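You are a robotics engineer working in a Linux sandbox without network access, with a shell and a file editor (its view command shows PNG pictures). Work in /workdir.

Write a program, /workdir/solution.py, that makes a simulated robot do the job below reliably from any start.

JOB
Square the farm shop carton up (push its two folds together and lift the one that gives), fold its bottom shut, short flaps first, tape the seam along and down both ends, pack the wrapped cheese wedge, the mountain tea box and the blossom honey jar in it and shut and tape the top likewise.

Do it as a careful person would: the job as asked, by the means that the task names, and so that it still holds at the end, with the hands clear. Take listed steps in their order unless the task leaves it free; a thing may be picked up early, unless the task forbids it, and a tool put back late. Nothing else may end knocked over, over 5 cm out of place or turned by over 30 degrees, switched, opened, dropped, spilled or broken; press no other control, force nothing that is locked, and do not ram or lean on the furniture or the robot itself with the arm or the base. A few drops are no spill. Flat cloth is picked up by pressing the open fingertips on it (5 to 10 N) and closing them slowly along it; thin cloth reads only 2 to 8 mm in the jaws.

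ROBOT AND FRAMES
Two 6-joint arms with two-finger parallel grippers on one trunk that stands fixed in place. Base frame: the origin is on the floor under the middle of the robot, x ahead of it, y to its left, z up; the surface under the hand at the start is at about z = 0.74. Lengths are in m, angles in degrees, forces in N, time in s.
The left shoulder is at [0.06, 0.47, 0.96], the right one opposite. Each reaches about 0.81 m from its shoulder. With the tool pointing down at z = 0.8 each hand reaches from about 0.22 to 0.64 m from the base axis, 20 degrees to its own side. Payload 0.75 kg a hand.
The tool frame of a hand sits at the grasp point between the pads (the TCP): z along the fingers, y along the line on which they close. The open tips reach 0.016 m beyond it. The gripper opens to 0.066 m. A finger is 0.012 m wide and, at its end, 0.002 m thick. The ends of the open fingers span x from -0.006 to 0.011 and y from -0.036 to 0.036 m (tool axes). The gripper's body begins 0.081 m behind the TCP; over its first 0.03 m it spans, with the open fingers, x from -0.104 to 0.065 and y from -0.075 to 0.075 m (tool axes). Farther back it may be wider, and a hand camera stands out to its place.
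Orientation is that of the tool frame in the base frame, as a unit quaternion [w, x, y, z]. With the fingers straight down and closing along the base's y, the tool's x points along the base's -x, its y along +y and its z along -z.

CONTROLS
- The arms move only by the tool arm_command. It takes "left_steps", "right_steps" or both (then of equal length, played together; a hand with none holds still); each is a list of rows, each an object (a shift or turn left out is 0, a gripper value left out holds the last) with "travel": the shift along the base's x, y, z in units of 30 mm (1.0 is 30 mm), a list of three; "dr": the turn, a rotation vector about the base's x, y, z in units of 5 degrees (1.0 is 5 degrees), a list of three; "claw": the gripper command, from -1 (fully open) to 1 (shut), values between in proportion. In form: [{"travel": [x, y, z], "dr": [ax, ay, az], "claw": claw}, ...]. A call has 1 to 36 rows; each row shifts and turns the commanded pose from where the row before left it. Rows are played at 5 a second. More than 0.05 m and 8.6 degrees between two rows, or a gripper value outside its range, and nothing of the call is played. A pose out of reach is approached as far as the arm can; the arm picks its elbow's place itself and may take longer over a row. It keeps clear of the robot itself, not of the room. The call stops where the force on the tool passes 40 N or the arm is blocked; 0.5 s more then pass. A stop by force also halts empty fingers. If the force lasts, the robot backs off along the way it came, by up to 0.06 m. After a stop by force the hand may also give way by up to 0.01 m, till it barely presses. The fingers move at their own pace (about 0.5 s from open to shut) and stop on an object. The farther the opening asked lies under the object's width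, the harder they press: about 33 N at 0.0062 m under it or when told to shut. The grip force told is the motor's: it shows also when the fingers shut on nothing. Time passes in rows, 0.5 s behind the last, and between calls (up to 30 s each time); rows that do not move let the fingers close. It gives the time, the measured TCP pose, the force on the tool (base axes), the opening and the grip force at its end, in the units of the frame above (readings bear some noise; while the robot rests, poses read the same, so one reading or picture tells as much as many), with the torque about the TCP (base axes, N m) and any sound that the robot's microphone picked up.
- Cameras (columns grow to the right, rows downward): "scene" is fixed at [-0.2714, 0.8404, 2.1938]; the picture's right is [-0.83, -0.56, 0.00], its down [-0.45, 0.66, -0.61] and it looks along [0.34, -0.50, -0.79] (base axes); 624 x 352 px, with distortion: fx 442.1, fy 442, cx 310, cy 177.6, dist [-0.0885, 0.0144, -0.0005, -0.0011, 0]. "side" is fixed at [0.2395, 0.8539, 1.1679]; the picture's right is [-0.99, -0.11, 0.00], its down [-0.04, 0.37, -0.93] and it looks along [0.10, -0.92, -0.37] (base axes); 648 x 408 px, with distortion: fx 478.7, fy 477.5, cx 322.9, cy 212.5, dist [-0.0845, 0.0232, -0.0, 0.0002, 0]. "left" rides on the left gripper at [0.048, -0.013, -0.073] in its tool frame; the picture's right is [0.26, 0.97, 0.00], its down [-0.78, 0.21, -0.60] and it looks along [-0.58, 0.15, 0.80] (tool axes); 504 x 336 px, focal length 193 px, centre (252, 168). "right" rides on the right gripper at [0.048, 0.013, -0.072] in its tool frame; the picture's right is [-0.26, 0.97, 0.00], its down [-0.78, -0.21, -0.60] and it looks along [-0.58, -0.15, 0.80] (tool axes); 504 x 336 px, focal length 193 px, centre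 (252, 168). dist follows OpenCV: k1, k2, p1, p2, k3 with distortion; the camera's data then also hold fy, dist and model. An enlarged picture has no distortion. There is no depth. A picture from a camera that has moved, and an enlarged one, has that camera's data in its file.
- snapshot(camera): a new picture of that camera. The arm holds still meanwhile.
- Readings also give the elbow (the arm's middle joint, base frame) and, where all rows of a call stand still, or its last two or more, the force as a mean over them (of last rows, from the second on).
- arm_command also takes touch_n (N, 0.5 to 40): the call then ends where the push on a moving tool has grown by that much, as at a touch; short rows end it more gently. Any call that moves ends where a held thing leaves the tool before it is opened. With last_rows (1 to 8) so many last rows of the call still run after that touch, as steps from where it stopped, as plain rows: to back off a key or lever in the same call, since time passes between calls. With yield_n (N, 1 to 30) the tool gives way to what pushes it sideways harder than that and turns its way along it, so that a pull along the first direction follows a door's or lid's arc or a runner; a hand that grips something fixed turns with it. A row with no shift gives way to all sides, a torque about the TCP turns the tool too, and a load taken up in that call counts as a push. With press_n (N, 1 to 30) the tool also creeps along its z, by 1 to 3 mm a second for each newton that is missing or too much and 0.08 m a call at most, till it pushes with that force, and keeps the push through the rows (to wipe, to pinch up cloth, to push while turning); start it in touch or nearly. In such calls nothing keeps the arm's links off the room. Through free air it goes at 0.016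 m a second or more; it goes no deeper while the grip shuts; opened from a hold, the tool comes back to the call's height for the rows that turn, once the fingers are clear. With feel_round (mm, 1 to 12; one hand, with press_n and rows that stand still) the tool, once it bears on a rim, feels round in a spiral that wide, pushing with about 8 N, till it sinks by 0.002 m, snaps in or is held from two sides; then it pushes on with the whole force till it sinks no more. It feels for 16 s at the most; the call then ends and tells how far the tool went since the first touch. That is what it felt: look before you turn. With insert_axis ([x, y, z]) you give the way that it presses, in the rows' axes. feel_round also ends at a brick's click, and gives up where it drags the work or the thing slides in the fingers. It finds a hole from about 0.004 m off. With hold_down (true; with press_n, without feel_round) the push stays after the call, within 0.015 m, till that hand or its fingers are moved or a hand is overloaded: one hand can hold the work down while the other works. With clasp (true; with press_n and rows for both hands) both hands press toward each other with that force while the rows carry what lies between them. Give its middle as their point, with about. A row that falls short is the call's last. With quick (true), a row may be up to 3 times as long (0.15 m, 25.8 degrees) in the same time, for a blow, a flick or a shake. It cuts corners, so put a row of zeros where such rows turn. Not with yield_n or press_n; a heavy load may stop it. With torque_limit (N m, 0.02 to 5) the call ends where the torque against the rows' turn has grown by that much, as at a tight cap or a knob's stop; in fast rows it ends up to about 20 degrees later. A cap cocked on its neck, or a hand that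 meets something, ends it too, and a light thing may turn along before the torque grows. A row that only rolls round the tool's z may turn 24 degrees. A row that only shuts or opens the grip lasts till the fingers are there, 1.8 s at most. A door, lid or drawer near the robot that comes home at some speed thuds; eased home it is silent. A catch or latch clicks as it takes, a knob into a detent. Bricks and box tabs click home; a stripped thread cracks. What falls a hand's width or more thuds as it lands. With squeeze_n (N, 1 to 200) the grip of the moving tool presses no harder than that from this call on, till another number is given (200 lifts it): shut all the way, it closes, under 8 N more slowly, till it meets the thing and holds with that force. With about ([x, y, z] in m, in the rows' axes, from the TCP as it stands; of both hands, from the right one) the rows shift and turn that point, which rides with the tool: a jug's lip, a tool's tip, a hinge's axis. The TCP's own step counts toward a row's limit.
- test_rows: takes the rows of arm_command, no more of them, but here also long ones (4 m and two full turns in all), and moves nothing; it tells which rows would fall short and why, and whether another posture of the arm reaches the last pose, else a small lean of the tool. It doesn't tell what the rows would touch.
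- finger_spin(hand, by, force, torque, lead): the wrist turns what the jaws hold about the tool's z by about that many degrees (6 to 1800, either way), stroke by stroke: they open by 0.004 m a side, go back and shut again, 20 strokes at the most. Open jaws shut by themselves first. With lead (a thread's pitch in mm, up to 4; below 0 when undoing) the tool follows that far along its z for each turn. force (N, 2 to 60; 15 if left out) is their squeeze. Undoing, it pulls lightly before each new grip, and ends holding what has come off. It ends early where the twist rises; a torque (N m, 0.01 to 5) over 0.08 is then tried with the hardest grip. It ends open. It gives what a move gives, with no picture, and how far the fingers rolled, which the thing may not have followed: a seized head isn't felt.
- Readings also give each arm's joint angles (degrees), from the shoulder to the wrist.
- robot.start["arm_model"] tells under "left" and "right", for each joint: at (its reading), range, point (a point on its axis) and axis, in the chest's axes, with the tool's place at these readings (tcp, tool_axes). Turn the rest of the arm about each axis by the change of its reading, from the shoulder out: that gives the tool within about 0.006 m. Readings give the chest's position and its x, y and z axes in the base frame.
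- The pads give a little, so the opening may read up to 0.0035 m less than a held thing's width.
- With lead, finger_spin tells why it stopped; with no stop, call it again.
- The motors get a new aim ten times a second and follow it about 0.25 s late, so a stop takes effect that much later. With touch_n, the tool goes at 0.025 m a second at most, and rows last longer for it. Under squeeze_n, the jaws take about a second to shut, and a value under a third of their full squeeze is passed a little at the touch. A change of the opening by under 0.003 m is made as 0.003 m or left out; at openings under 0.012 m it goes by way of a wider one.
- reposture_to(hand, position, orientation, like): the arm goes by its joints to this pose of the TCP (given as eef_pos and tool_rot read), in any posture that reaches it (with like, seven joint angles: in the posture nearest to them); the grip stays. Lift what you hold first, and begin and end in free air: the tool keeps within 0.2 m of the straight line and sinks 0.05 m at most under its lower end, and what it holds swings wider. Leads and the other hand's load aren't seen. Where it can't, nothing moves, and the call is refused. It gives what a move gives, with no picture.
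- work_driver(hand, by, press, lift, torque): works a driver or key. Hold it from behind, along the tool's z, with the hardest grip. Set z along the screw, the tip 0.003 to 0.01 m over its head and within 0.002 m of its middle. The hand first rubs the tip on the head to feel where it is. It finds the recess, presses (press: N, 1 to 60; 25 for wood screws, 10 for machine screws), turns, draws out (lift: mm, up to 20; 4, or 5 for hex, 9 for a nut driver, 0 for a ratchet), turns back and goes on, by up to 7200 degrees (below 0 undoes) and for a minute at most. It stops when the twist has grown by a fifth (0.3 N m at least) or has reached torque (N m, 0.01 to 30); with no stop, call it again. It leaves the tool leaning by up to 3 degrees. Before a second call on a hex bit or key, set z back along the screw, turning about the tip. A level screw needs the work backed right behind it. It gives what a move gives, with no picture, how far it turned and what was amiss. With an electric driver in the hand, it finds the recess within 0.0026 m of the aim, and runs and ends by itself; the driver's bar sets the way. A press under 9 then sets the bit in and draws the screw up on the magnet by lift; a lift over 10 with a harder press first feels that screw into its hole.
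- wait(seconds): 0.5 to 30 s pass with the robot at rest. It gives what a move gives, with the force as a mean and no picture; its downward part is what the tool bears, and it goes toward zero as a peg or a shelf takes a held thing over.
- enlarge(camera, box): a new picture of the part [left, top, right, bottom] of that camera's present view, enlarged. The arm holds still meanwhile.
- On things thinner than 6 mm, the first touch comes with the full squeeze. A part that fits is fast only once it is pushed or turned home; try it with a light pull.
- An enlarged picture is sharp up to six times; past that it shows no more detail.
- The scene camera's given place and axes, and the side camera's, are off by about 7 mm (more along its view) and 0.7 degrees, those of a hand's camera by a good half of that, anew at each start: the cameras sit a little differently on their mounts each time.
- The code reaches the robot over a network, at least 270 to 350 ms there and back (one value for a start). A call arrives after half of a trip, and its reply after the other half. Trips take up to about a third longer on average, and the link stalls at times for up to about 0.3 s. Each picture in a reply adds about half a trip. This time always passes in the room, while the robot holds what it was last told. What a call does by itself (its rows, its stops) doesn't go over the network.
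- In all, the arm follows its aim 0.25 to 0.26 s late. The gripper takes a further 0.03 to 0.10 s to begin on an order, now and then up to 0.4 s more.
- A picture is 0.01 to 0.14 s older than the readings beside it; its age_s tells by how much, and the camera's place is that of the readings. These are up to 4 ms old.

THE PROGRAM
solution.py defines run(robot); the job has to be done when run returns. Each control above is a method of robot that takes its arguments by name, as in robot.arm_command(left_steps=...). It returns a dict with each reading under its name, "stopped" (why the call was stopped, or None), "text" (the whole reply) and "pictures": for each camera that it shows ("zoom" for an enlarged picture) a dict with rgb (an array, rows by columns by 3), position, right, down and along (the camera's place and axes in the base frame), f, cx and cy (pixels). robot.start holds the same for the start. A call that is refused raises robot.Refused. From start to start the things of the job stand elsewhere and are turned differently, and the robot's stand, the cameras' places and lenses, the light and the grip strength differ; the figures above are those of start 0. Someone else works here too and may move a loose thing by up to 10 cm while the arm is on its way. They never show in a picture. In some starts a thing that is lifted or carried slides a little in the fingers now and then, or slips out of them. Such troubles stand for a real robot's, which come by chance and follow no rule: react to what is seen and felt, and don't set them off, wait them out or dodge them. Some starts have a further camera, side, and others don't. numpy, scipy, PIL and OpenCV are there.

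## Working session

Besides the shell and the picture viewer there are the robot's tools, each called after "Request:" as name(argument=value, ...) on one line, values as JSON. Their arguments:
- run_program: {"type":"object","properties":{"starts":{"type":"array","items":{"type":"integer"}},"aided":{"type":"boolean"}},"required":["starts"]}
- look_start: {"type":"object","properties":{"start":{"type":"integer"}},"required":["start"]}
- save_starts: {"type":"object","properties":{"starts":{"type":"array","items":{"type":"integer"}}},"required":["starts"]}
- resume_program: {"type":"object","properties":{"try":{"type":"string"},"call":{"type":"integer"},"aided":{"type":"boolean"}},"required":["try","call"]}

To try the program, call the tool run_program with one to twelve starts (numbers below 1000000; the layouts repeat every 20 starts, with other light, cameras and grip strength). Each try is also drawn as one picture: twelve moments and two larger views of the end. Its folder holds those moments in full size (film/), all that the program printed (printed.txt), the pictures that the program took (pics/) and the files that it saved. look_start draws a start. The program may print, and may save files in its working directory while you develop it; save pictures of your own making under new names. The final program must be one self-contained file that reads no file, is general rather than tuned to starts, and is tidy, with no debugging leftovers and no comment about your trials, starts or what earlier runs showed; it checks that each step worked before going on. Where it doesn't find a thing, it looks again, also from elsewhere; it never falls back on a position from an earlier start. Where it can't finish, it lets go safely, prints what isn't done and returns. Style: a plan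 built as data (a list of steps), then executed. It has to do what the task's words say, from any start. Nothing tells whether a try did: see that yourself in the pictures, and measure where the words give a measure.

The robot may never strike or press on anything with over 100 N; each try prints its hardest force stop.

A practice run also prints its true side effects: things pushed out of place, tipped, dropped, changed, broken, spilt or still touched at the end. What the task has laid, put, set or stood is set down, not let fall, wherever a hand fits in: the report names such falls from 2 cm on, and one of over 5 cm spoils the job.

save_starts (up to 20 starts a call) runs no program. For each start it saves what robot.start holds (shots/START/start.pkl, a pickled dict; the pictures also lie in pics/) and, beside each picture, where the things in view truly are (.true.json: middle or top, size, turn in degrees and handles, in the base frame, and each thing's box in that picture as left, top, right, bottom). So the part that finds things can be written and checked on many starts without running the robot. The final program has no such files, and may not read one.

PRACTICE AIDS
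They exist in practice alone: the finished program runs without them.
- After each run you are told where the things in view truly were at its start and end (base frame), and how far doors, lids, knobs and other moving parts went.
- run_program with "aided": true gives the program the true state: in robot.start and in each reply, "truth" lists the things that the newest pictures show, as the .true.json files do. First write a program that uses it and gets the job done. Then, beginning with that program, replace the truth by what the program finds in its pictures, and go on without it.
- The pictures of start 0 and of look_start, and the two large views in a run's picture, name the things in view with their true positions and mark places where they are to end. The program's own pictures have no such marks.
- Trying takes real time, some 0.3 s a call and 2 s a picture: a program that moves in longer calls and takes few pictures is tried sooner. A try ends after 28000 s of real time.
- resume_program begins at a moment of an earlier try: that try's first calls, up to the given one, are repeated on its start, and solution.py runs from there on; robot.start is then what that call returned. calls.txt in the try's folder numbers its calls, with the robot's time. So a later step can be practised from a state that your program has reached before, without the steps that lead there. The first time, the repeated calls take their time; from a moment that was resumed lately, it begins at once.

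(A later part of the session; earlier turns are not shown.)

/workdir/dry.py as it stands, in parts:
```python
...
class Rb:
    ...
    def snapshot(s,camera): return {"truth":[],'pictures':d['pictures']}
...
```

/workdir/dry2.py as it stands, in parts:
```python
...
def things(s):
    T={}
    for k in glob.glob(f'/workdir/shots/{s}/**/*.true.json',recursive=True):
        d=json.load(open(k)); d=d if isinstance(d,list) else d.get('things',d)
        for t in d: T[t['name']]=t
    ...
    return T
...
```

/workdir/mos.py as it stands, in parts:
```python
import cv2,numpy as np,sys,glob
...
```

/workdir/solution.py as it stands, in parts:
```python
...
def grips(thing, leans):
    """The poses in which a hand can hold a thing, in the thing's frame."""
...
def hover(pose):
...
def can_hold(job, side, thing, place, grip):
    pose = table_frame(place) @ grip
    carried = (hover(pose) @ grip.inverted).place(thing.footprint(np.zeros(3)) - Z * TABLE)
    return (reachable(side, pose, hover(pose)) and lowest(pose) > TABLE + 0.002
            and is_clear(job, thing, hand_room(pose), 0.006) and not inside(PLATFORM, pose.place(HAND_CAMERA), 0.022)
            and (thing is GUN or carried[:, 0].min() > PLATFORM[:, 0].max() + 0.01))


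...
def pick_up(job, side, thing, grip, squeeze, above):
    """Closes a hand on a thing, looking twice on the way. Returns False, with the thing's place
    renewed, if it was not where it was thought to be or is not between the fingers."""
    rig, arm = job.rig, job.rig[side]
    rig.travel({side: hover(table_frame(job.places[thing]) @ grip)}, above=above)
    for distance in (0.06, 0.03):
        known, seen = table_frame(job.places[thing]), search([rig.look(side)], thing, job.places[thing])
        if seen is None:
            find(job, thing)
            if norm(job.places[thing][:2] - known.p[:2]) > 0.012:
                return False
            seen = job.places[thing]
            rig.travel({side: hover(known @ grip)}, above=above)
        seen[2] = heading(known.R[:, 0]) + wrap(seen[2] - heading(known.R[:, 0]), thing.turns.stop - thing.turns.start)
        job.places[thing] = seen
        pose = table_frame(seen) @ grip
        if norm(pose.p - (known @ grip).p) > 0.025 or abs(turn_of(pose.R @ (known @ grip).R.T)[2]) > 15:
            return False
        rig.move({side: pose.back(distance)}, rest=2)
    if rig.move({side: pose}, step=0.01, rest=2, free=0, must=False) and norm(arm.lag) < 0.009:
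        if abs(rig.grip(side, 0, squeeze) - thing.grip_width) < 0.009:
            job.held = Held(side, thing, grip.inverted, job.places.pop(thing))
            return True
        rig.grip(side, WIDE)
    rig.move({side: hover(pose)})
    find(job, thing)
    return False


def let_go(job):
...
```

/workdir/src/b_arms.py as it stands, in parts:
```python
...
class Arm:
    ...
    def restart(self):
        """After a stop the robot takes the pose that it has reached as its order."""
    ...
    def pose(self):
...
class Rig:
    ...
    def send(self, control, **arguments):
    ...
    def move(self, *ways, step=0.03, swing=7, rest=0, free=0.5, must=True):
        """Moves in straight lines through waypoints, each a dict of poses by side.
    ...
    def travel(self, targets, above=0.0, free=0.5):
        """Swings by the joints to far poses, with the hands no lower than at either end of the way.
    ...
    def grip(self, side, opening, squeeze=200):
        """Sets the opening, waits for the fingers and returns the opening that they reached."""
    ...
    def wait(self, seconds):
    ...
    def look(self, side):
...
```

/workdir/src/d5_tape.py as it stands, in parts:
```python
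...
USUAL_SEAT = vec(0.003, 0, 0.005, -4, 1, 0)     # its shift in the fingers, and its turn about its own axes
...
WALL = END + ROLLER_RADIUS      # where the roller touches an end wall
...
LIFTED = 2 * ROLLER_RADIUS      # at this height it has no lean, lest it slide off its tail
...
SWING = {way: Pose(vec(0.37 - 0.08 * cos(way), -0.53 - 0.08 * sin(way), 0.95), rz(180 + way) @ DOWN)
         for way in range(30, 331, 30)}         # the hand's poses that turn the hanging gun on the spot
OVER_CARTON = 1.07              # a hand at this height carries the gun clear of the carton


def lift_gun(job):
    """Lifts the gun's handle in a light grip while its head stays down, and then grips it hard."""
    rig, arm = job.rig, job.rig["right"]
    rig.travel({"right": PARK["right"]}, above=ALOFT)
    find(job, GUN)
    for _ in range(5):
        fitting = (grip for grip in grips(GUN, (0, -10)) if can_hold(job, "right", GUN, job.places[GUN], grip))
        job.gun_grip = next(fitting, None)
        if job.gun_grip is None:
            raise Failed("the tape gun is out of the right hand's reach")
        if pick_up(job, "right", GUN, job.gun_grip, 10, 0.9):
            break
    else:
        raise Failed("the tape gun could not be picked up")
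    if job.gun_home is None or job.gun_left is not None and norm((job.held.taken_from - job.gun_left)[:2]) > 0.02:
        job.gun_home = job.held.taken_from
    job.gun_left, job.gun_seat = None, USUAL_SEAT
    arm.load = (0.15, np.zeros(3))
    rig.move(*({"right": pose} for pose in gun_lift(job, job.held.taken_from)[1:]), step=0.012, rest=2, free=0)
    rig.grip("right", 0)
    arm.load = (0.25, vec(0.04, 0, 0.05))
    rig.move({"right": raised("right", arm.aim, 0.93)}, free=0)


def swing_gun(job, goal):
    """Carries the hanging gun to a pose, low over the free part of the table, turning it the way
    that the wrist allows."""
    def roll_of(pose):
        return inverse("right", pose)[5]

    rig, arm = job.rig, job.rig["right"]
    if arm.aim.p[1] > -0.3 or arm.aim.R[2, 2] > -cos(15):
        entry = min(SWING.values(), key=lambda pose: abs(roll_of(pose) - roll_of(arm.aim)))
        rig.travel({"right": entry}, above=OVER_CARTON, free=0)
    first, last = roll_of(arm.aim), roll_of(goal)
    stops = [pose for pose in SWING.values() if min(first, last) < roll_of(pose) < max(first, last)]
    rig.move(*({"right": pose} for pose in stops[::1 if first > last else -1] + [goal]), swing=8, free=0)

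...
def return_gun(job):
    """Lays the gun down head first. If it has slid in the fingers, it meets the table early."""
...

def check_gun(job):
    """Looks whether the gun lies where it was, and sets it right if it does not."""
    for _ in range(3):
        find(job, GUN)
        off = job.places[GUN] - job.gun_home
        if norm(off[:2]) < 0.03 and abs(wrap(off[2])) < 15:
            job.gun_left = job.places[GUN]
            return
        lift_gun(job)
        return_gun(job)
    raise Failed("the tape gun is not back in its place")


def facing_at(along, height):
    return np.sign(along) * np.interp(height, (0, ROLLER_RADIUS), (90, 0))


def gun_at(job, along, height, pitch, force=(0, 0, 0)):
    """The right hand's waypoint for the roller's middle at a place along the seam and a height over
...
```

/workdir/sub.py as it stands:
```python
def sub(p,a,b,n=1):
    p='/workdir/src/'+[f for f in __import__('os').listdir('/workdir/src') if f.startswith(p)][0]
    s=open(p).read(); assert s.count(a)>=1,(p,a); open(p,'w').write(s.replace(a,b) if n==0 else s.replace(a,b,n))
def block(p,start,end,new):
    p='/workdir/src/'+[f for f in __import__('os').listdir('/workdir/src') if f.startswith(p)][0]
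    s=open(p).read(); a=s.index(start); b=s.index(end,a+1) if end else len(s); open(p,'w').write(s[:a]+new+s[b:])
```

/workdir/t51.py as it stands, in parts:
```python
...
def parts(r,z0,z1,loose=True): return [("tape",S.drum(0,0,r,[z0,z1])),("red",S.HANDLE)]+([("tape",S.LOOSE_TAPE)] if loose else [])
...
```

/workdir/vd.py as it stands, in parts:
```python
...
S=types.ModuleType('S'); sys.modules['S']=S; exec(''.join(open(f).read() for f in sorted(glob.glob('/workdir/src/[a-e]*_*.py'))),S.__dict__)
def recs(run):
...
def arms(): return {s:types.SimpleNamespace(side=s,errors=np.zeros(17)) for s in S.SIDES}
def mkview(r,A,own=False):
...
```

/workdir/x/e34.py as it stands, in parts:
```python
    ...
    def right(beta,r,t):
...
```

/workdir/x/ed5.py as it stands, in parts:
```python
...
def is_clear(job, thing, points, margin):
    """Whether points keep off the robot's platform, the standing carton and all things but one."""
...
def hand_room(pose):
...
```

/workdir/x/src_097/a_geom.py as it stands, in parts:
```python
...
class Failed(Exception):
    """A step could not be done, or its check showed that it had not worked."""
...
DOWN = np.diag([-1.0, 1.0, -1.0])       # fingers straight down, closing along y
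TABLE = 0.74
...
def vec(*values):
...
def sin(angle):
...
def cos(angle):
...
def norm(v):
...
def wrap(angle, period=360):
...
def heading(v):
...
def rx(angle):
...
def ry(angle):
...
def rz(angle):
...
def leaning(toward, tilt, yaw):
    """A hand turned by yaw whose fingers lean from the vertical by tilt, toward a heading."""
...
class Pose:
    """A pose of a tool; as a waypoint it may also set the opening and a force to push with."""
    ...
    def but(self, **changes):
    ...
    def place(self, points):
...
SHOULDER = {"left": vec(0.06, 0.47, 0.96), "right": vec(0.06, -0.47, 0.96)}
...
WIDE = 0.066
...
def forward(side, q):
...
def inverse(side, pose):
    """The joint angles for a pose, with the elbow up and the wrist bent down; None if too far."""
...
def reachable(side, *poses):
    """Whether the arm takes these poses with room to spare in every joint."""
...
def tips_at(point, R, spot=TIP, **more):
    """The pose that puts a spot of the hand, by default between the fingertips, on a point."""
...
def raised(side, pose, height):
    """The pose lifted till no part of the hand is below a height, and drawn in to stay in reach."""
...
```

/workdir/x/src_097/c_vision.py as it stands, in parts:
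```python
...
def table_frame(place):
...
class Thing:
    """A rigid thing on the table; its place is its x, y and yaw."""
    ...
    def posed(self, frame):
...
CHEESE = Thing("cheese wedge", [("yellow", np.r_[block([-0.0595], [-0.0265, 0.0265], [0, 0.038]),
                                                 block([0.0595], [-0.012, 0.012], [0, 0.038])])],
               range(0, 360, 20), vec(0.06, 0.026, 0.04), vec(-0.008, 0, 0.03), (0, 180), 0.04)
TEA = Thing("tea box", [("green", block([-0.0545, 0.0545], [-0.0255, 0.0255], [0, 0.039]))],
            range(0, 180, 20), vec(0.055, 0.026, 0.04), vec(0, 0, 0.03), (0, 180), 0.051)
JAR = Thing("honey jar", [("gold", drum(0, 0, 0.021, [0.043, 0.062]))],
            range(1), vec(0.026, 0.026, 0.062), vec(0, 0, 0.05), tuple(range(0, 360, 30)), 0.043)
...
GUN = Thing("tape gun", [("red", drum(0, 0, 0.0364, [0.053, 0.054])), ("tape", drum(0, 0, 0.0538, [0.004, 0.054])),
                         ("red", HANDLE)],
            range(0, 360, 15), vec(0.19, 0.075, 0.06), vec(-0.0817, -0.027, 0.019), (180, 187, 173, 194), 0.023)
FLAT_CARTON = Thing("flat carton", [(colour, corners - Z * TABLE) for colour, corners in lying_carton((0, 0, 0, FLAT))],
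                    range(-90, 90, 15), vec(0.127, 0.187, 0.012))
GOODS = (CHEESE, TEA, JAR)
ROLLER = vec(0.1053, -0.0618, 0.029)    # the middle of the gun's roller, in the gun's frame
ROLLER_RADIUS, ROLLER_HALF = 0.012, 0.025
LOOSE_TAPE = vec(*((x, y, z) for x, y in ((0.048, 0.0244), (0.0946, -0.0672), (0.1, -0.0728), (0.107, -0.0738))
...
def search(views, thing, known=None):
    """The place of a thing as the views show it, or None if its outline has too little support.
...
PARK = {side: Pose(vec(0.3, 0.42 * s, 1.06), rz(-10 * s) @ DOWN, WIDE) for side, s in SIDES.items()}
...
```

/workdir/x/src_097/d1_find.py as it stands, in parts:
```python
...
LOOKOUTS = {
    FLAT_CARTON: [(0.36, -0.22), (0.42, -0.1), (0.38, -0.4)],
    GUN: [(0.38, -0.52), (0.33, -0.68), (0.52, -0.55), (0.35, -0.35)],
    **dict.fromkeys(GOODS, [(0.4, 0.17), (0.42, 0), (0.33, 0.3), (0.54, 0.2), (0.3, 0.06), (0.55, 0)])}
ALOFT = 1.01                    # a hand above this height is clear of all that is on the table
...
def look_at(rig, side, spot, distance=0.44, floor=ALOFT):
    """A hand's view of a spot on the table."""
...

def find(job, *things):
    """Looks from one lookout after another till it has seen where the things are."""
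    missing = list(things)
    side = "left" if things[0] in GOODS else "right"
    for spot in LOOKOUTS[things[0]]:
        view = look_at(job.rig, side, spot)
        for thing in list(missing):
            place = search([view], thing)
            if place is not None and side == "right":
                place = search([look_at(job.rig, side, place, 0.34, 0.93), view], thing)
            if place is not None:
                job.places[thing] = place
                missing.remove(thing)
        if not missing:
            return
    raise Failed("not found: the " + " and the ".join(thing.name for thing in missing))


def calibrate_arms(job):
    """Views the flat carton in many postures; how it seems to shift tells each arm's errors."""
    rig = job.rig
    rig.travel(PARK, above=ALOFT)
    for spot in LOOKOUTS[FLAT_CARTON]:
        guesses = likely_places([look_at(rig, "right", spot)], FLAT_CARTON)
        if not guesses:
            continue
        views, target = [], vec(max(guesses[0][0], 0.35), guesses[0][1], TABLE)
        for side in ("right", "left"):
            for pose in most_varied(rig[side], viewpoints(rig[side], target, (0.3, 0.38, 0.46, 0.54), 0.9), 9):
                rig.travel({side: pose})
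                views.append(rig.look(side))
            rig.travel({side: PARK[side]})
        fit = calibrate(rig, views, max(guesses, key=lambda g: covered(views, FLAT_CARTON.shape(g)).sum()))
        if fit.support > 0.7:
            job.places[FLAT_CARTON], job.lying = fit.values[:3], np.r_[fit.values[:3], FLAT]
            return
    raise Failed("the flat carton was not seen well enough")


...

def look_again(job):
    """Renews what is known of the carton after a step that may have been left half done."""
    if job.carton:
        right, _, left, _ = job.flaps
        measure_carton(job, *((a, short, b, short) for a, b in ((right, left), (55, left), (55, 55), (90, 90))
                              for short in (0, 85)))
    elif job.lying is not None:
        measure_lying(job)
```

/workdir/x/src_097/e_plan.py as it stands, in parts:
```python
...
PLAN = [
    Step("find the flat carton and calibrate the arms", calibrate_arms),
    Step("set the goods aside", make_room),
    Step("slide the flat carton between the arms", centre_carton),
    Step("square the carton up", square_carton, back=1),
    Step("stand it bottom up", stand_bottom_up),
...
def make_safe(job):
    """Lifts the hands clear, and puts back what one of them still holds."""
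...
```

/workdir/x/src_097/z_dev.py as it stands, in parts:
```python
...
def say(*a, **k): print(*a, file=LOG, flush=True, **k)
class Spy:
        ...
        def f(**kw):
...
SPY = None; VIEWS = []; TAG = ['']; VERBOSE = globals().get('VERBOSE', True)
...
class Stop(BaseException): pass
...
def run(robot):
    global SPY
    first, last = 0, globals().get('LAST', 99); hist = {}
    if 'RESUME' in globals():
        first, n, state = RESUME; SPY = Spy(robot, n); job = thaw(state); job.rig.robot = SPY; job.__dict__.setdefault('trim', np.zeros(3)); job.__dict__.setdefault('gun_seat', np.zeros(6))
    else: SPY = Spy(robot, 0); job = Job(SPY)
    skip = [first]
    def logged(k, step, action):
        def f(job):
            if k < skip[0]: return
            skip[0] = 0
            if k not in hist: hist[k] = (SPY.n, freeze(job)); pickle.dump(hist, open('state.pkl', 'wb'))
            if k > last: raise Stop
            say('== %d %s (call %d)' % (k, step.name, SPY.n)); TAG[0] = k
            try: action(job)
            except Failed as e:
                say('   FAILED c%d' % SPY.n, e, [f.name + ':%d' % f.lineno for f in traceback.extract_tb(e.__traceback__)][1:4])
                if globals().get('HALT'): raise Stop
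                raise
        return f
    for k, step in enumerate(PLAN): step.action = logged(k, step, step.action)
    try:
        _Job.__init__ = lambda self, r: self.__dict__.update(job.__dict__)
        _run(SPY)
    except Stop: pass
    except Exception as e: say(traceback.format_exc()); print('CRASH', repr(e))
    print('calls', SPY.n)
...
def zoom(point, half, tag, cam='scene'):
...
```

View /workdir/v/a.png

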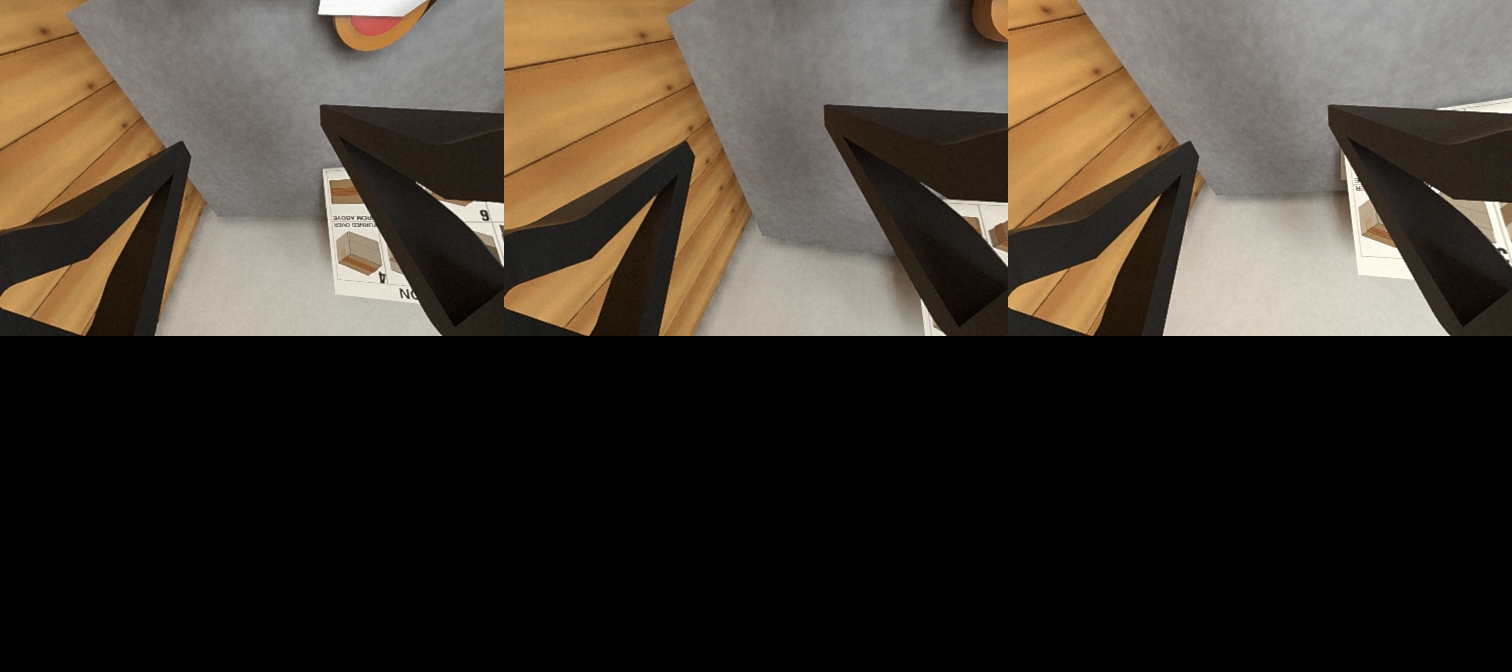

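```bash
cd /workdir; ls runs/097_start33/film | tr '\n' ' '; python3 -c "
from PIL import Image
im=Image.open('runs/097_start33/film.png'); print(im.size); im.crop((0,400,1280,1000)).save('v/a.png')"
```

```text
00_0s.png 01_85s.png 02_213s.png 03_437s.png 04_661s.png 05_685s.png 06_703s.png 07_746s.png 08_826s.png 09_928s.png 10_1096s.png 11_1248s.png (1280, 1000)
```

View /workdir/v/a.png

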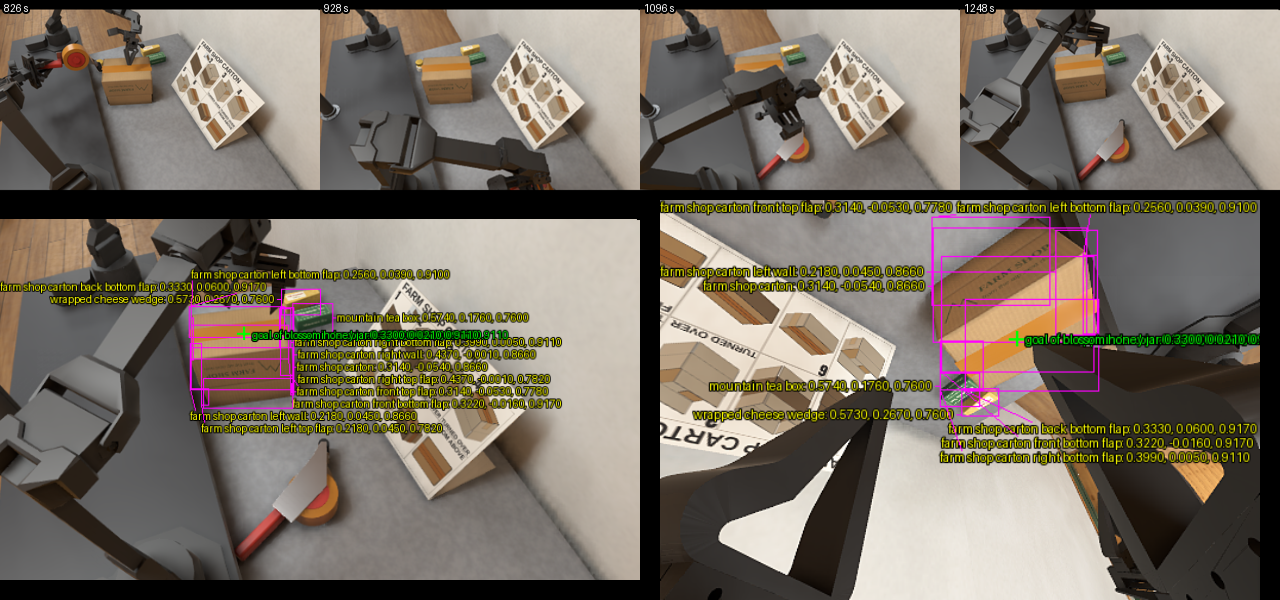

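```bash
cd /workdir; cat > x/e56.py <<'E'
from sub import *
sub('c','''FLAT_CARTON = Thing(''','''ON_ITS_BACK = Pose(vec(0.125, -0.027, 0.06), ry(-4.5) @ rx(180))
UPTURNED_GUN = Thing("tape gun", GUN.posed(ON_ITS_BACK)[:0:-1], GUN.turns, vec(0.24, 0.08, 0.06),
                     vec(-0.015, 0, 0.02), (0, 180), GUN.grip_width)
FLAT_CARTON = Thing(''')
sub('c','''GOODS = (CHEESE, TEA, JAR)
''','''GOODS = (CHEESE, TEA, JAR)
GUNS = (GUN, UPTURNED_GUN)
''')
sub('d1','''    GUN: [(0.38, -0.52), (0.33, -0.68), (0.52, -0.55), (0.35, -0.35)],
''','''    **dict.fromkeys(GUNS, [(0.38, -0.52), (0.33, -0.68), (0.52, -0.55), (0.26, -0.42), (0.42, -0.28), (0.26, -0.22),
                           (0.55, -0.15)]),
''')
block('d1','def find(job','def calibrate_arms','''def find(job, *things):
    """Looks from one lookout after another till it has seen where the things are. The gun may lie
    either side up, and gets a second look."""
    def sighting(views, kinds):
        places = ((kind, search(views, kind)) for kind in kinds)
        return next(((kind, place) for kind, place in places if place is not None), None)

    missing = list(things)
    side = "left" if things[0] in GOODS else "right"
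    for spot in LOOKOUTS[things[0]]:
        view = look_at(job.rig, side, spot)
        for thing in list(missing):
            kinds = GUNS if thing in GUNS else [thing]
            seen = sighting([view], kinds)
            if seen and thing in GUNS:
                seen = sighting([look_at(job.rig, side, seen[1], 0.34, 0.95), view], kinds)
            if seen:
                job.places = dict([item for item in job.places.items() if item[0] not in kinds] + [seen])
                missing.remove(thing)
        if not missing:
            return
    raise Failed("not found: the " + " and the ".join(thing.name for thing in missing))


''')
sub('d2','(thing is GUN or carried','(thing in GUNS or carried')
sub('d2','if norm(job.places[thing][:2] - known.p[:2]) > 0.012:','if thing not in job.places or norm(job.places[thing][:2] - known.p[:2]) > 0.012:')
sub('d5','''OVER_CARTON = 1.07              # a hand at this height carries the gun clear of the carton
''','''OVER_CARTON = 1.07              # a hand at this height carries the gun clear of the carton
TAIL = vec(-0.14, -0.027, 0.026)                # held here, the gun hangs straight down
TAIL_TO_NOSE = 0.257
GUN_BED = vec(0.42, -0.62, 0)                   # a place where it is easily taken


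def drag_gun(job, kind):
    """Draws the gun toward the open table, with the fingertips on its head."""
    rig, frame = job.rig, table_frame(job.places[kind])
    head = frame.place(kind.parts[1][1].mean(0) * (1, 1, 0) + Z * 0.056)
    way = (GUN_BED - frame.place(kind.grip)) * (1, 0.4, 0)
    shift = way * 0.09 / norm(way)
    touches = [tips_at(head, leaning(heading(head - SHOULDER["right"]), tilt, yaw), opening=0.02)
               for tilt in (0, -15, 15) for yaw in (0, 90, -90, 180)]
    for touch in touches:
        if reachable("right", touch, touch + shift) and is_clear(job, kind, hand_room(touch), 0.004):
            rig.travel({"right": touch + Z * 0.04}, above=0.95)
            pressed = (touch + Z * -0.003).but(push=Z * -10)
            rig.move({"right": touch + Z * 0.008}, {"right": pressed}, {"right": pressed + shift},
                     {"right": touch + shift + Z * 0.05}, step=0.008, free=0)
            return
    raise Failed("the tape gun is out of the right hand's reach")


def hang_gun(job):
    """Lifts the gun by its tail till it hangs, and lays it down with its roll up. The hand leans
    at first, so that the gun goes down on the right side."""
    rig, arm, held = job.rig, job.rig["right"], job.held
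    rest = table_frame(GUN_BED) @ Pose(TAIL, rz(180 * (held.thing is UPTURNED_GUN)) @ held.pose.R.T)
    arc = [Pose(rest.p + TAIL_TO_NOSE * vec(1 - cos(angle), 0, sin(angle)), ry(-lean) @ rest.R)
           for angle, lean in ((80, 30), (65, 24), (50, 16), (35, 8), (20, 0), (8, 0), (0, 0))]
    arm.load = (0.4, np.zeros(3))
    rig.move({"right": raised("right", arm.aim.but(opening=None), TABLE + TAIL_TO_NOSE + 0.03)}, step=0.015, free=0)
    rig.travel({"right": arc[0] + Z * 0.03}, above=1.2 * (arm.aim.p[1] > -0.25), free=0)
    rig.move(*({"right": pose} for pose in arc[:3]), step=0.012, free=0)
    arm.load = (0.1, np.zeros(3))
    rig.move(*({"right": pose + Z * 0.003} for pose in arc[3:]), step=0.012, rest=2, free=0)
    let_go(job)
    rig.move({"right": hover(rest)}, rest=1)


def grip_gun(job):
    """Closes the right hand lightly on the gun's handle. If the gun lies badly, it is first set right."""
    job.rig.travel({"right": PARK["right"]}, above=ALOFT)
    find(job, GUN)
    if GUN in job.places and (job.gun_home is None or job.gun_left is not None
                              and norm((job.places[GUN] - job.gun_left)[:2]) > 0.02):
        job.gun_home = job.places[GUN]
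    for _ in range(8):
        kind = GUN if GUN in job.places else UPTURNED_GUN
        by_tail = [Pose(TAIL - Z * 0.005 if kind is GUN else kind.grip, rz(yaw) @ DOWN, WIDE) for yaw in (0, 180)]
        usual, by_tail = ([grip for grip in options if can_hold(job, "right", kind, job.places[kind], grip)]
                          for options in (grips(GUN, (0, -10)) if kind is GUN else [], by_tail))
        if not usual + by_tail:
            drag_gun(job, kind)
        elif not pick_up(job, "right", kind, (usual + by_tail)[0], 10 if usual else 200, 0.95):
            continue
        elif usual:
            job.gun_grip = usual[0]
            return
        else:
            hang_gun(job)
        job.gun_left = None
        find(job, GUN)
    raise Failed("the tape gun could not be picked up")
''')
block('d5','''    rig.travel({"right": PARK["right"]}, above=ALOFT)
    find(job, GUN)
    for _ in range(5):''','''    job.gun_left, job.gun_seat = None''','''    grip_gun(job)
    if job.gun_left is not None and norm((job.held.taken_from - job.gun_left)[:2]) > 0.02:
        job.gun_home = job.held.taken_from
''')
block('d5','def check_gun','def facing_at','''def check_gun(job):
    """Looks whether the gun lies where it was, and sets it right if it does not."""
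    for _ in range(3):
        find(job, GUN)
        off = job.places.get(GUN, np.inf) - job.gun_home
        if norm(off[:2]) < 0.03 and abs(wrap(off[2])) < 15:
            job.gun_left = job.places[GUN]
            return
        lift_gun(job)
        return_gun(job)
    raise Failed("the tape gun is not back in its place")


''')
E
PYTHONPATH=. python3 x/e56.py; grep -n "gun_home\|gun_left" src/*.py | cut -c1-170
```

```text
src/d1_find.py:27:        self.gun_home = None        # the place where the tape gun is to be put back
src/d1_find.py:28:        self.gun_left = None        # where it was seen once back; if it moves on, someone else did that
src/d5_tape.py:72:    if GUN in job.places and (job.gun_home is None or job.gun_left is not None
src/d5_tape.py:73:                              and norm((job.places[GUN] - job.gun_left)[:2]) > 0.02):
src/d5_tape.py:74:        job.gun_home = job.places[GUN]
src/d5_tape.py:89:        job.gun_left = None
src/d5_tape.py:98:    if job.gun_left is not None and norm((job.held.taken_from - job.gun_left)[:2]) > 0.02:
src/d5_tape.py:99:        job.gun_home = job.held.taken_from
src/d5_tape.py:100:    job.gun_left, job.gun_seat = None, USUAL_SEAT
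src/d5_tape.py:179:    rest, *lower, top = gun_lift(job, job.gun_home - rz(job.gun_home[2]) @ X * SKID)
src/d5_tape.py:198:        off = job.places.get(GUN, np.inf) - job.gun_home
src/d5_tape.py:200:            job.gun_left = job.places[GUN]
```

```bash
cd /workdir; cat > x/e57.py <<'E'
from sub import *
sub('d1','''        self.gun_left = None        # where it was seen once back; if it moves on, someone else did that
''','''        self.gun_astray = False     # whether the robot has moved it, and not yet seen it back there
''')
block('d5','def grip_gun','def lift_gun','''def grip_gun(job):
    """Closes the right hand lightly on the gun's handle. If the gun lies badly, it is first set
    right. Unless the robot itself has moved it, it belongs where it is found."""
    job.rig.travel({"right": PARK["right"]}, above=ALOFT)
    find(job, GUN)
    for _ in range(8):
        kind = GUN if GUN in job.places else UPTURNED_GUN
        by_tail = [Pose(TAIL - Z * 0.005 if kind is GUN else kind.grip, rz(yaw) @ DOWN, WIDE) for yaw in (0, 180)]
        usual, by_tail = ([grip for grip in options if can_hold(job, "right", kind, job.places[kind], grip)]
                          for options in (grips(GUN, (0, -10)) if kind is GUN else [], by_tail))
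        if usual + by_tail and not pick_up(job, "right", kind, (usual + by_tail)[0], 10 if usual else 200, 0.95):
            continue
        place = job.held.taken_from if job.held else job.places[kind]
        if job.gun_home is None or not job.gun_astray and norm((place - job.gun_home)[:2]) > 0.035:
            job.gun_home = place
        job.gun_astray = True
        if usual:
            job.gun_grip, job.gun_seat = usual[0], USUAL_SEAT
            return
        if by_tail:
            hang_gun(job)
        else:
            drag_gun(job, kind)
        find(job, GUN)
    raise Failed("the tape gun could not be picked up")


''')
block('d5','''    if job.gun_left is not None and norm((job.held''','''    arm.load = (0.15''','')
sub('d5','job.gun_left = job.places[GUN]','job.gun_astray = False')
sub('e','''                look_again(job)
''','''                look_again(job)
                if job.gun_astray:
                    check_gun(job)
''')
E
PYTHONPATH=. python3 x/e57.py; sed -n '/^def hang_gun/,/^def swing_gun/p' src/d5_tape.py | tail -42 | head -5; cat x/p1.py | head -20; python3 - <<'E'
from vd import *
for run,lo,hi in (('097_start19',318,327),):
    A=arms()
    for r in recs(run):
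        if lo<r['n']<hi and r['side']=='right':
            v=mkview(r,A,True); print(r['n'],[S.search([v],k) for k in S.GUNS])
E
```

```text
    rig.move({"right": hover(rest)}, rest=1)


def grip_gun(job):
    """Closes the right hand lightly on the gun's handle. If the gun lies badly, it is first set
def _t(job):
    rig=job.rig
    def tr(tag=''):
        r=SPY.snapshot(camera='scene'); say('   TRUE',tag,true_carton(SPY.fresh))
    for tilt,tw,lift,d in ((18,(-12,33),0,.02),(40,(0,33),.012,.02),(28,(0,33),0,-.02),(40,(0,0),0,-.02)):
        measure_carton(job,(90,90,90,90))
        start, yaw = job.carton, heading(job.carton.R[:, 0])
        def hands(share, gap, lift=0.0, force=0):
            return clasp(start.p + start.R @ X * d * share + Z * lift, yaw, FLANK + gap, 180, Z * 0.005, tilt, tw, force)
        try:
            rig.travel(hands(0, 0.06, 0.06), above=start.p[2] + 0.14)
            rig.move(hands(0, 0.04), hands(0, 0.01), step=0.02, rest=2)
            rig.move(hands(0, -0.003, force=8), step=0.004, rest=2, free=0); tr((tilt,tw,lift,d))
            rig.move(hands(0, -0.003, lift, force=8),hands(1, -0.003, lift, force=8), step=0.004, rest=2, free=0); tr()
            rig.move(hands(1, -0.003, force=8), hands(1, 0.012), step=0.004, free=0)
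            rig.move(hands(1, 0.04), hands(1, 0.06, 0.06), step=0.02)
        except Failed as e: say('FAILED',e)
    raise Stop
PLAN[14].action=_t
320 [None, None]
322 [None, None]
324 [None, None]
326 [None, None]
```

```bash
cd /workdir; sed -i "s/job.__dict__.setdefault('trim', np.zeros(3));/job.__dict__.setdefault('trim', np.zeros(3)); job.__dict__.setdefault('gun_astray', job.gun_home is not None and job.__dict__.get('gun_left') is None);/" src/z_dev.py; cat > x/p2.py <<'E'
def _t(job):
    global VERBOSE
    rig=job.rig; job.nudge=job.trim=np.zeros(3); job.gun_astray=False
    def tr(tag=''):
        SPY.snapshot(camera='scene'); t=SPY.fresh.get('red tape gun'); say('   GUN c%d'%SPY.n,tag,t and (t['centre'],t['yaw'],t['tilt'],t['handles'])); zoom((.35,-.4,.76),.4,'gun')
    for where in POINTS:
        try:
            say('#### drop at',where); lift_gun(job)
            if where>1: swing_gun(job,SWING[where])
            else:
                swing_gun(job,SWING[270]); a=raised('right',SWING[270],OVER_CARTON); rig.travel({'right':a},free=0)
                b=gun_at(job,WALL+.015,LIFTED,72)['right']; qa,qb=inverse('right',a),inverse('right',b)
                if where: rig.travel({'right':forward('right',qa+(qb-qa)*where)},free=0)
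            rig.send('arm_command',right_steps=[{'claw':1}]+[{}]*8,squeeze_n=1); rig.wait(1); rig['right'].restart(); say('   w',rig['right'].opening)
            rig.grip('right',WIDE); rig['right'].opening=0; tr('dropped')
            make_safe(job); look_again(job); check_gun(job); tr('back')
        except Failed as e:
            say('FAILED c%d'%SPY.n,e,[f.name + ':%d' % f.lineno for f in traceback.extract_tb(e.__traceback__)][1:5]); tr('end'); break
    raise Stop
PLAN[13].action=_t
E
python3 build.py "POINTS=(120,240,0,.5,1)" x/p2.py @097_start24:13
```

```text
resume 097_start24 call 354
```

Request:
resume_program(try="097_start24", call=354, aided=true)

```text
start 24: the program ran to its end; ended at 1007 s after 47 calls; force stops 0; side effects: none; picture: runs/098_start24/film.png
truly, at the start (base frame, m): farm shop carton middle [0.299, -0.181, 0.742], turned -84.0 degrees; wrapped cheese wedge middle [0.395, 0.15, 0.76], turned 57.0 degrees; farm shop carton inside top [0.254, -0.186, 0.818], turned -84.0 degrees; mountain tea box middle [0.557, -0.071, 0.76], turned -159.0 degrees; blossom honey jar middle [0.281, 0.179, 0.771], turned -70.0 degrees; farm shop carton back wall middle [0.316, -0.33, 0.751], turned to 178.0 degrees (shut 90.0, open 0.0); farm shop carton back top flap middle [0.404, -0.32, 0.751], turned to 0.0 degrees (shut 90.0, open 0.0); farm shop carton left top flap middle [0.379, -0.137, 0.748], turned to 0.0 degrees (shut 90.0, open 0.0); farm shop carton front top flap middle [0.387, -0.171, 0.742], turned to 0.0 degrees (shut 90.0, open 0.0); farm shop carton back bottom flap middle [0.227, -0.34, 0.751], turned to 0.0 degrees (shut 90.0, open 0.0); farm shop carton left wall middle [0.295, -0.146, 0.748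], turned to 2.0 degrees (shut 90.0, open 0.0); farm shop carton front bottom flap middle [0.21, -0.191, 0.742], turned to 0.0 degrees (shut 90.0, open 0.0); farm shop carton left bottom flap middle [0.21, -0.156, 0.748], turned to 0.0 degrees (shut 90.0, open 0.0); leaflet middle [0.664, -0.371, 0.873], turned -91.0 degrees
truly, at the end (base frame, m): farm shop carton middle [0.339, -0.07, 0.866], turned -18.0 degrees; wrapped cheese wedge middle [0.578, 0.259, 0.76], turned -1.0 degrees; farm shop carton inside top [0.363, 0.003, 0.911], turned -18.0 degrees; mountain tea box middle [0.577, 0.167, 0.76], turned 180.0 degrees; blossom honey jar middle [0.252, 0.22, 0.771], turned -71.0 degrees; farm shop carton back bottom flap middle [0.37, 0.041, 0.917], turned to 90.5 degrees (shut 90.0, open 0.0); farm shop carton left bottom flap middle [0.291, 0.028, 0.909], turned to 95.9 degrees (shut 90.0, open 0.0); farm shop carton front bottom flap middle [0.351, -0.034, 0.917], turned to 90.3 degrees (shut 90.0, open 0.0); farm shop carton back wall middle [0.382, 0.078, 0.866], turned to 88.2 degrees (shut 90.0, open 0.0); farm shop carton right bottom flap middle [0.43, -0.02, 0.911], turned to 92.7 degrees (shut 90.0, open 0.0); farm shop carton left wall middle [0.255, 0.039, 0.866], turned to 91.8 degrees (shut 90.0, open 0.0); farm shop carton right wall middle [0.467, -0.031, 0.866], turned to 91.8 degrees (shut 90.0, open 0.0); farm shop carton front top flap middle [0.339, -0.07, 0.778], turned to -0.9 degrees (shut 90.0, open 0.0); farm shop carton back top flap middle [0.382, 0.077, 0.778], turned to 1.4 degrees (shut 90.0, open 0.0); farm shop carton left top flap middle [0.255, 0.039, 0.782], turned to -0.0 degrees (shut 90.0, open 0.0); farm shop carton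 right top flap middle [0.467, -0.031, 0.782], turned to 0.0 degrees (shut 90.0, open 0.0)
truly, parts that move: farm shop carton back wall turns from 90 (shut) to 0 (open) degrees: 178 at the start, 45 to 178 on the way, 88.2 at the end; farm shop carton back top flap turns from 90 (shut) to 0 (open) degrees: 0 at the start, -1.4 to 1.4 on the way, 1.4 at the end; farm shop carton left top flap turns from 90 (shut) to 0 (open) degrees: 0 at the start, 0 to 0 on the way, -0 at the end; farm shop carton front top flap turns from 90 (shut) to 0 (open) degrees: 0 at the start, -0.9 to 2.8 on the way, -0.9 at the end; farm shop carton back bottom flap turns from 90 (shut) to 0 (open) degrees: 0 at the start, 0 to 90.5 on the way, 90.5 at the end; farm shop carton left wall turns from 90 (shut) to 0 (open) degrees: 2 at the start, 2 to 135 on the way, 91.8 at the end; farm shop carton front bottom flap turns from 90 (shut) to 0 (open) degrees: 0 at the start, -0.4 to 90.4 on the way, 90.3 at the end; farm shop carton left bottom flap turns from 90 (shut) to 0 (open) degrees: 0 at the start, 0 to 157.6 on the way, 95.9 at the end
calls 401
```

```bash
cd /workdir; cut -c1-200 runs/098_start24/log.txt | grep -v "^ c[0-9]* l" | head -50; ls runs/098_start24
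```

```text
== 13 check the tape gun's place (call 354)
#### drop at 120
 c356 r [ 0.301 -0.42   1.062] e [1.2 0.2 2.1] [ 0.3 -0.7  0.1] F [6 0 3] w 0.066 q [ 11 -22 112   0  90   1]
 c357 r [ 0.273 -0.457  1.077] e [-0.3 -1.   1.6] [-0.  -0.4  0.1] F [5 0 3] w 0.066 q [ 16 -30 116 -14  93  16]
   search c358 tape gun [ 0.453 -0.659  0.389] true ([0.412, -0.668, 0.769], 1.0, 0)
 c359 r [ 0.411 -0.553  1.038] e [-0.2  0.4  0.7] [-0.1  0.   0.1] F [-8  2 -2] w 0.066 q [ -2   1  95 -22  88   3]
   search c360 tape gun [ 0.452 -0.658  0.448] true ([0.412, -0.668, 0.769], 1.0, 0)
 c361 r [ 0.369 -0.686  0.883] e [-1.  -0.5 -1.1] [-0.6  0.1  0. ] F [ 2 -1  4] w 0.066 q [-35  12 109  -1  59 145]
   search c362 tape gun [ 0.45  -0.656  0.398] true ([0.412, -0.668, 0.769], 1.0, 0)
 c363 r [ 0.368 -0.684  0.82 ] e [-0.9  0.   1.2] [-0.1  0.2 -0.4] F [ 1 -2  4] w 0.066 q [-35  19 113  -1  48 145]
   search c364 tape gun [ 0.45  -0.655  1.31 ] true ([0.412, -0.668, 0.769], 1.0, 0)
 c365 r [ 0.368 -0.683  0.789] e [-1.3  0.9 -0. ] [-0.2 -0.1 -0.2] F [ 2 -1  3] w 0.066 q [-35  23 115  -1  43 144]
 c366 r [ 0.367 -0.684  0.76 ] e [-1.6  0.1  1.2] [-0.2 -0.1 -0. ] F [-2  1 10] w 0.066 q [-35  28 115  -1  38 144]
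 c368 r [ 0.444 -0.681  0.909] e [ 0.2  1.2 -4. ] [0.1 0.6 0.1] F [-10   6  -5] w 0.0198 q [-29  21  91  -1  70 150]
 c370 r [ 0.445 -0.681  0.937] e [ 1.1  1.1 -8.9] [0.3 0.9 0. ] F [  2  -1 -10] M [-0.2  0.1  0. ] w 0.0195 q [-29  19  87  -1  75 150]
 c371 r [ 0.411 -0.599  0.949] e [ 0.8  0.7 -1.2] [ 0.3 -0.3  0.2] F [-8  2 -5] M [-0.2 -0.1  0. ] w 0.0195 q [-20   6 104   0  70  39]
   w 0.0198
   GUN c375 dropped ([0.399, -0.714, 0.789], 119.0, 90, [[0.445, -0.796, 0.772]])
 c381 r [ 0.415 -0.599  1.062] e [ 2.8 -0.2  3.4] [-0.  -0.5  0.2] F [ 0  0 -6] w 0.0657 q [-20   3  86   0  91  39]
 c382 r [ 0.303 -0.42   1.065] e [ 3.3 -0.2  4.7] [ 0.8 -0.4  0.1] F [7 1 4] w 0.0657 q [ 11 -21 111   0  91   0]
 c383 r [ 0.333 -0.19   1.158] e [2.7 0.1 2.6] [0.6 0.8 0.1] F [-7 -6 -8] w 0.0657 q [ 40  -1  74  12  94 -19]
   TRUE c385 [0.361 0.004 0.866] hd -18.2 Zz -1.00 th 92 bbf=90 fbf=90 lbf=96 rbf=93
   carton [  0.36    0.006 -17.782  87.179  69.569  82.419  63.273  77.682] support [0.88]
 c386 r [ 0.275 -0.455  1.077] e [1.6 1.  1.5] [ 0.1 -0.8  0.2] F [5 3 5] w 0.0657 q [ 16 -30 116 -14  92  17]
   search c387 tape gun None true ([0.399, -0.714, 0.789], 119.0, 90)
   search c387 tape gun None true ([0.399, -0.714, 0.789], 119.0, 90)
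 c388 r [ 0.281 -0.56   1.075] e [ 1.  -0.   1.3] [ 0.1 -0.3  0.1] F [-5  1 -4] w 0.0657 q [ -5 -24 113 -22  93  -2]
   search c389 tape gun None true ([0.399, -0.714, 0.789], 119.0, 90)
   search c389 tape gun None true ([0.399, -0.714, 0.789], 119.0, 90)
 c390 r [ 0.414 -0.486  1.075] e [ 1.1 -0.1 -0.7] [-0.  -0.2  0. ] F [-8  0 -4] w 0.0657 q [  4  -5  94 -13  87   6]
   search c391 tape gun None true ([0.399, -0.714, 0.789], 119.0, 90)
   search c391 tape gun None true ([0.399, -0.714, 0.789], 119.0, 90)
 c392 r [ 0.241 -0.457  1.098] e [-1.7  0.6  2.2] [ 0.2 -0.2 -0.2] F [7 0 4] w 0.0657 q [ -1 -27 110   4 108   0]
   search c393 tape gun None true ([0.399, -0.714, 0.789], 119.0, 90)
   search c393 tape gun None true ([0.399, -0.714, 0.789], 119.0, 90)
 c394 r [ 0.317 -0.354  1.074] e [ 0.4  1.2 -0.5] [-0.1  0.7  0.1] F [-6 -2 -4] w 0.0657 q [ 23 -20 108   1  84  -7]
   search c395 tape gun None true []
   search c395 tape gun None true []
 c396 r [ 0.286 -0.384  1.058] e [-0.7 -1.6 -0.3] [-0.1  0.2 -0.7] F [0 1 2] w 0.0657 q [  1 -15 111  24 101  -2]
   search c397 tape gun None true ([0.399, -0.714, 0.789], 119.0, 90)
   search c397 tape gun None true ([0.399, -0.714, 0.789], 119.0, 90)
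 c398 r [ 0.33  -0.29   1.067] e [-1.8  0.7 -0.2] [-0.  -0.1  0.6] F [7 3 4] w 0.0657 q [ 35 -23 116  -2  62   4]
   search c399 tape gun None true []
   search c399 tape gun None true []
FAILED c399 not found: the tape gun ['check_gun:1844', 'find:895']
   GUN c400 end None
calls.txt
film
film.png
log.txt
pics
printed.txt
solution.py
state.pkl
views.pkl
z377_gun.png
z401_gun.png
```

```bash
cd /workdir; python3 - <<'E'
from vd import *
R=[r for r in recs('098_start24') if r['n'] in (387,389,393)]
ims=[r['pic']['rgb'][:,:,::-1] for r in R]+[cv2.resize(cv2.imread('runs/098_start24/z377_gun.png'),(504,336))]
cv2.imwrite('v/a.png',np.vstack([np.hstack(ims[:2]),np.hstack(ims[2:])]))
E
```

```text
(no output)
```

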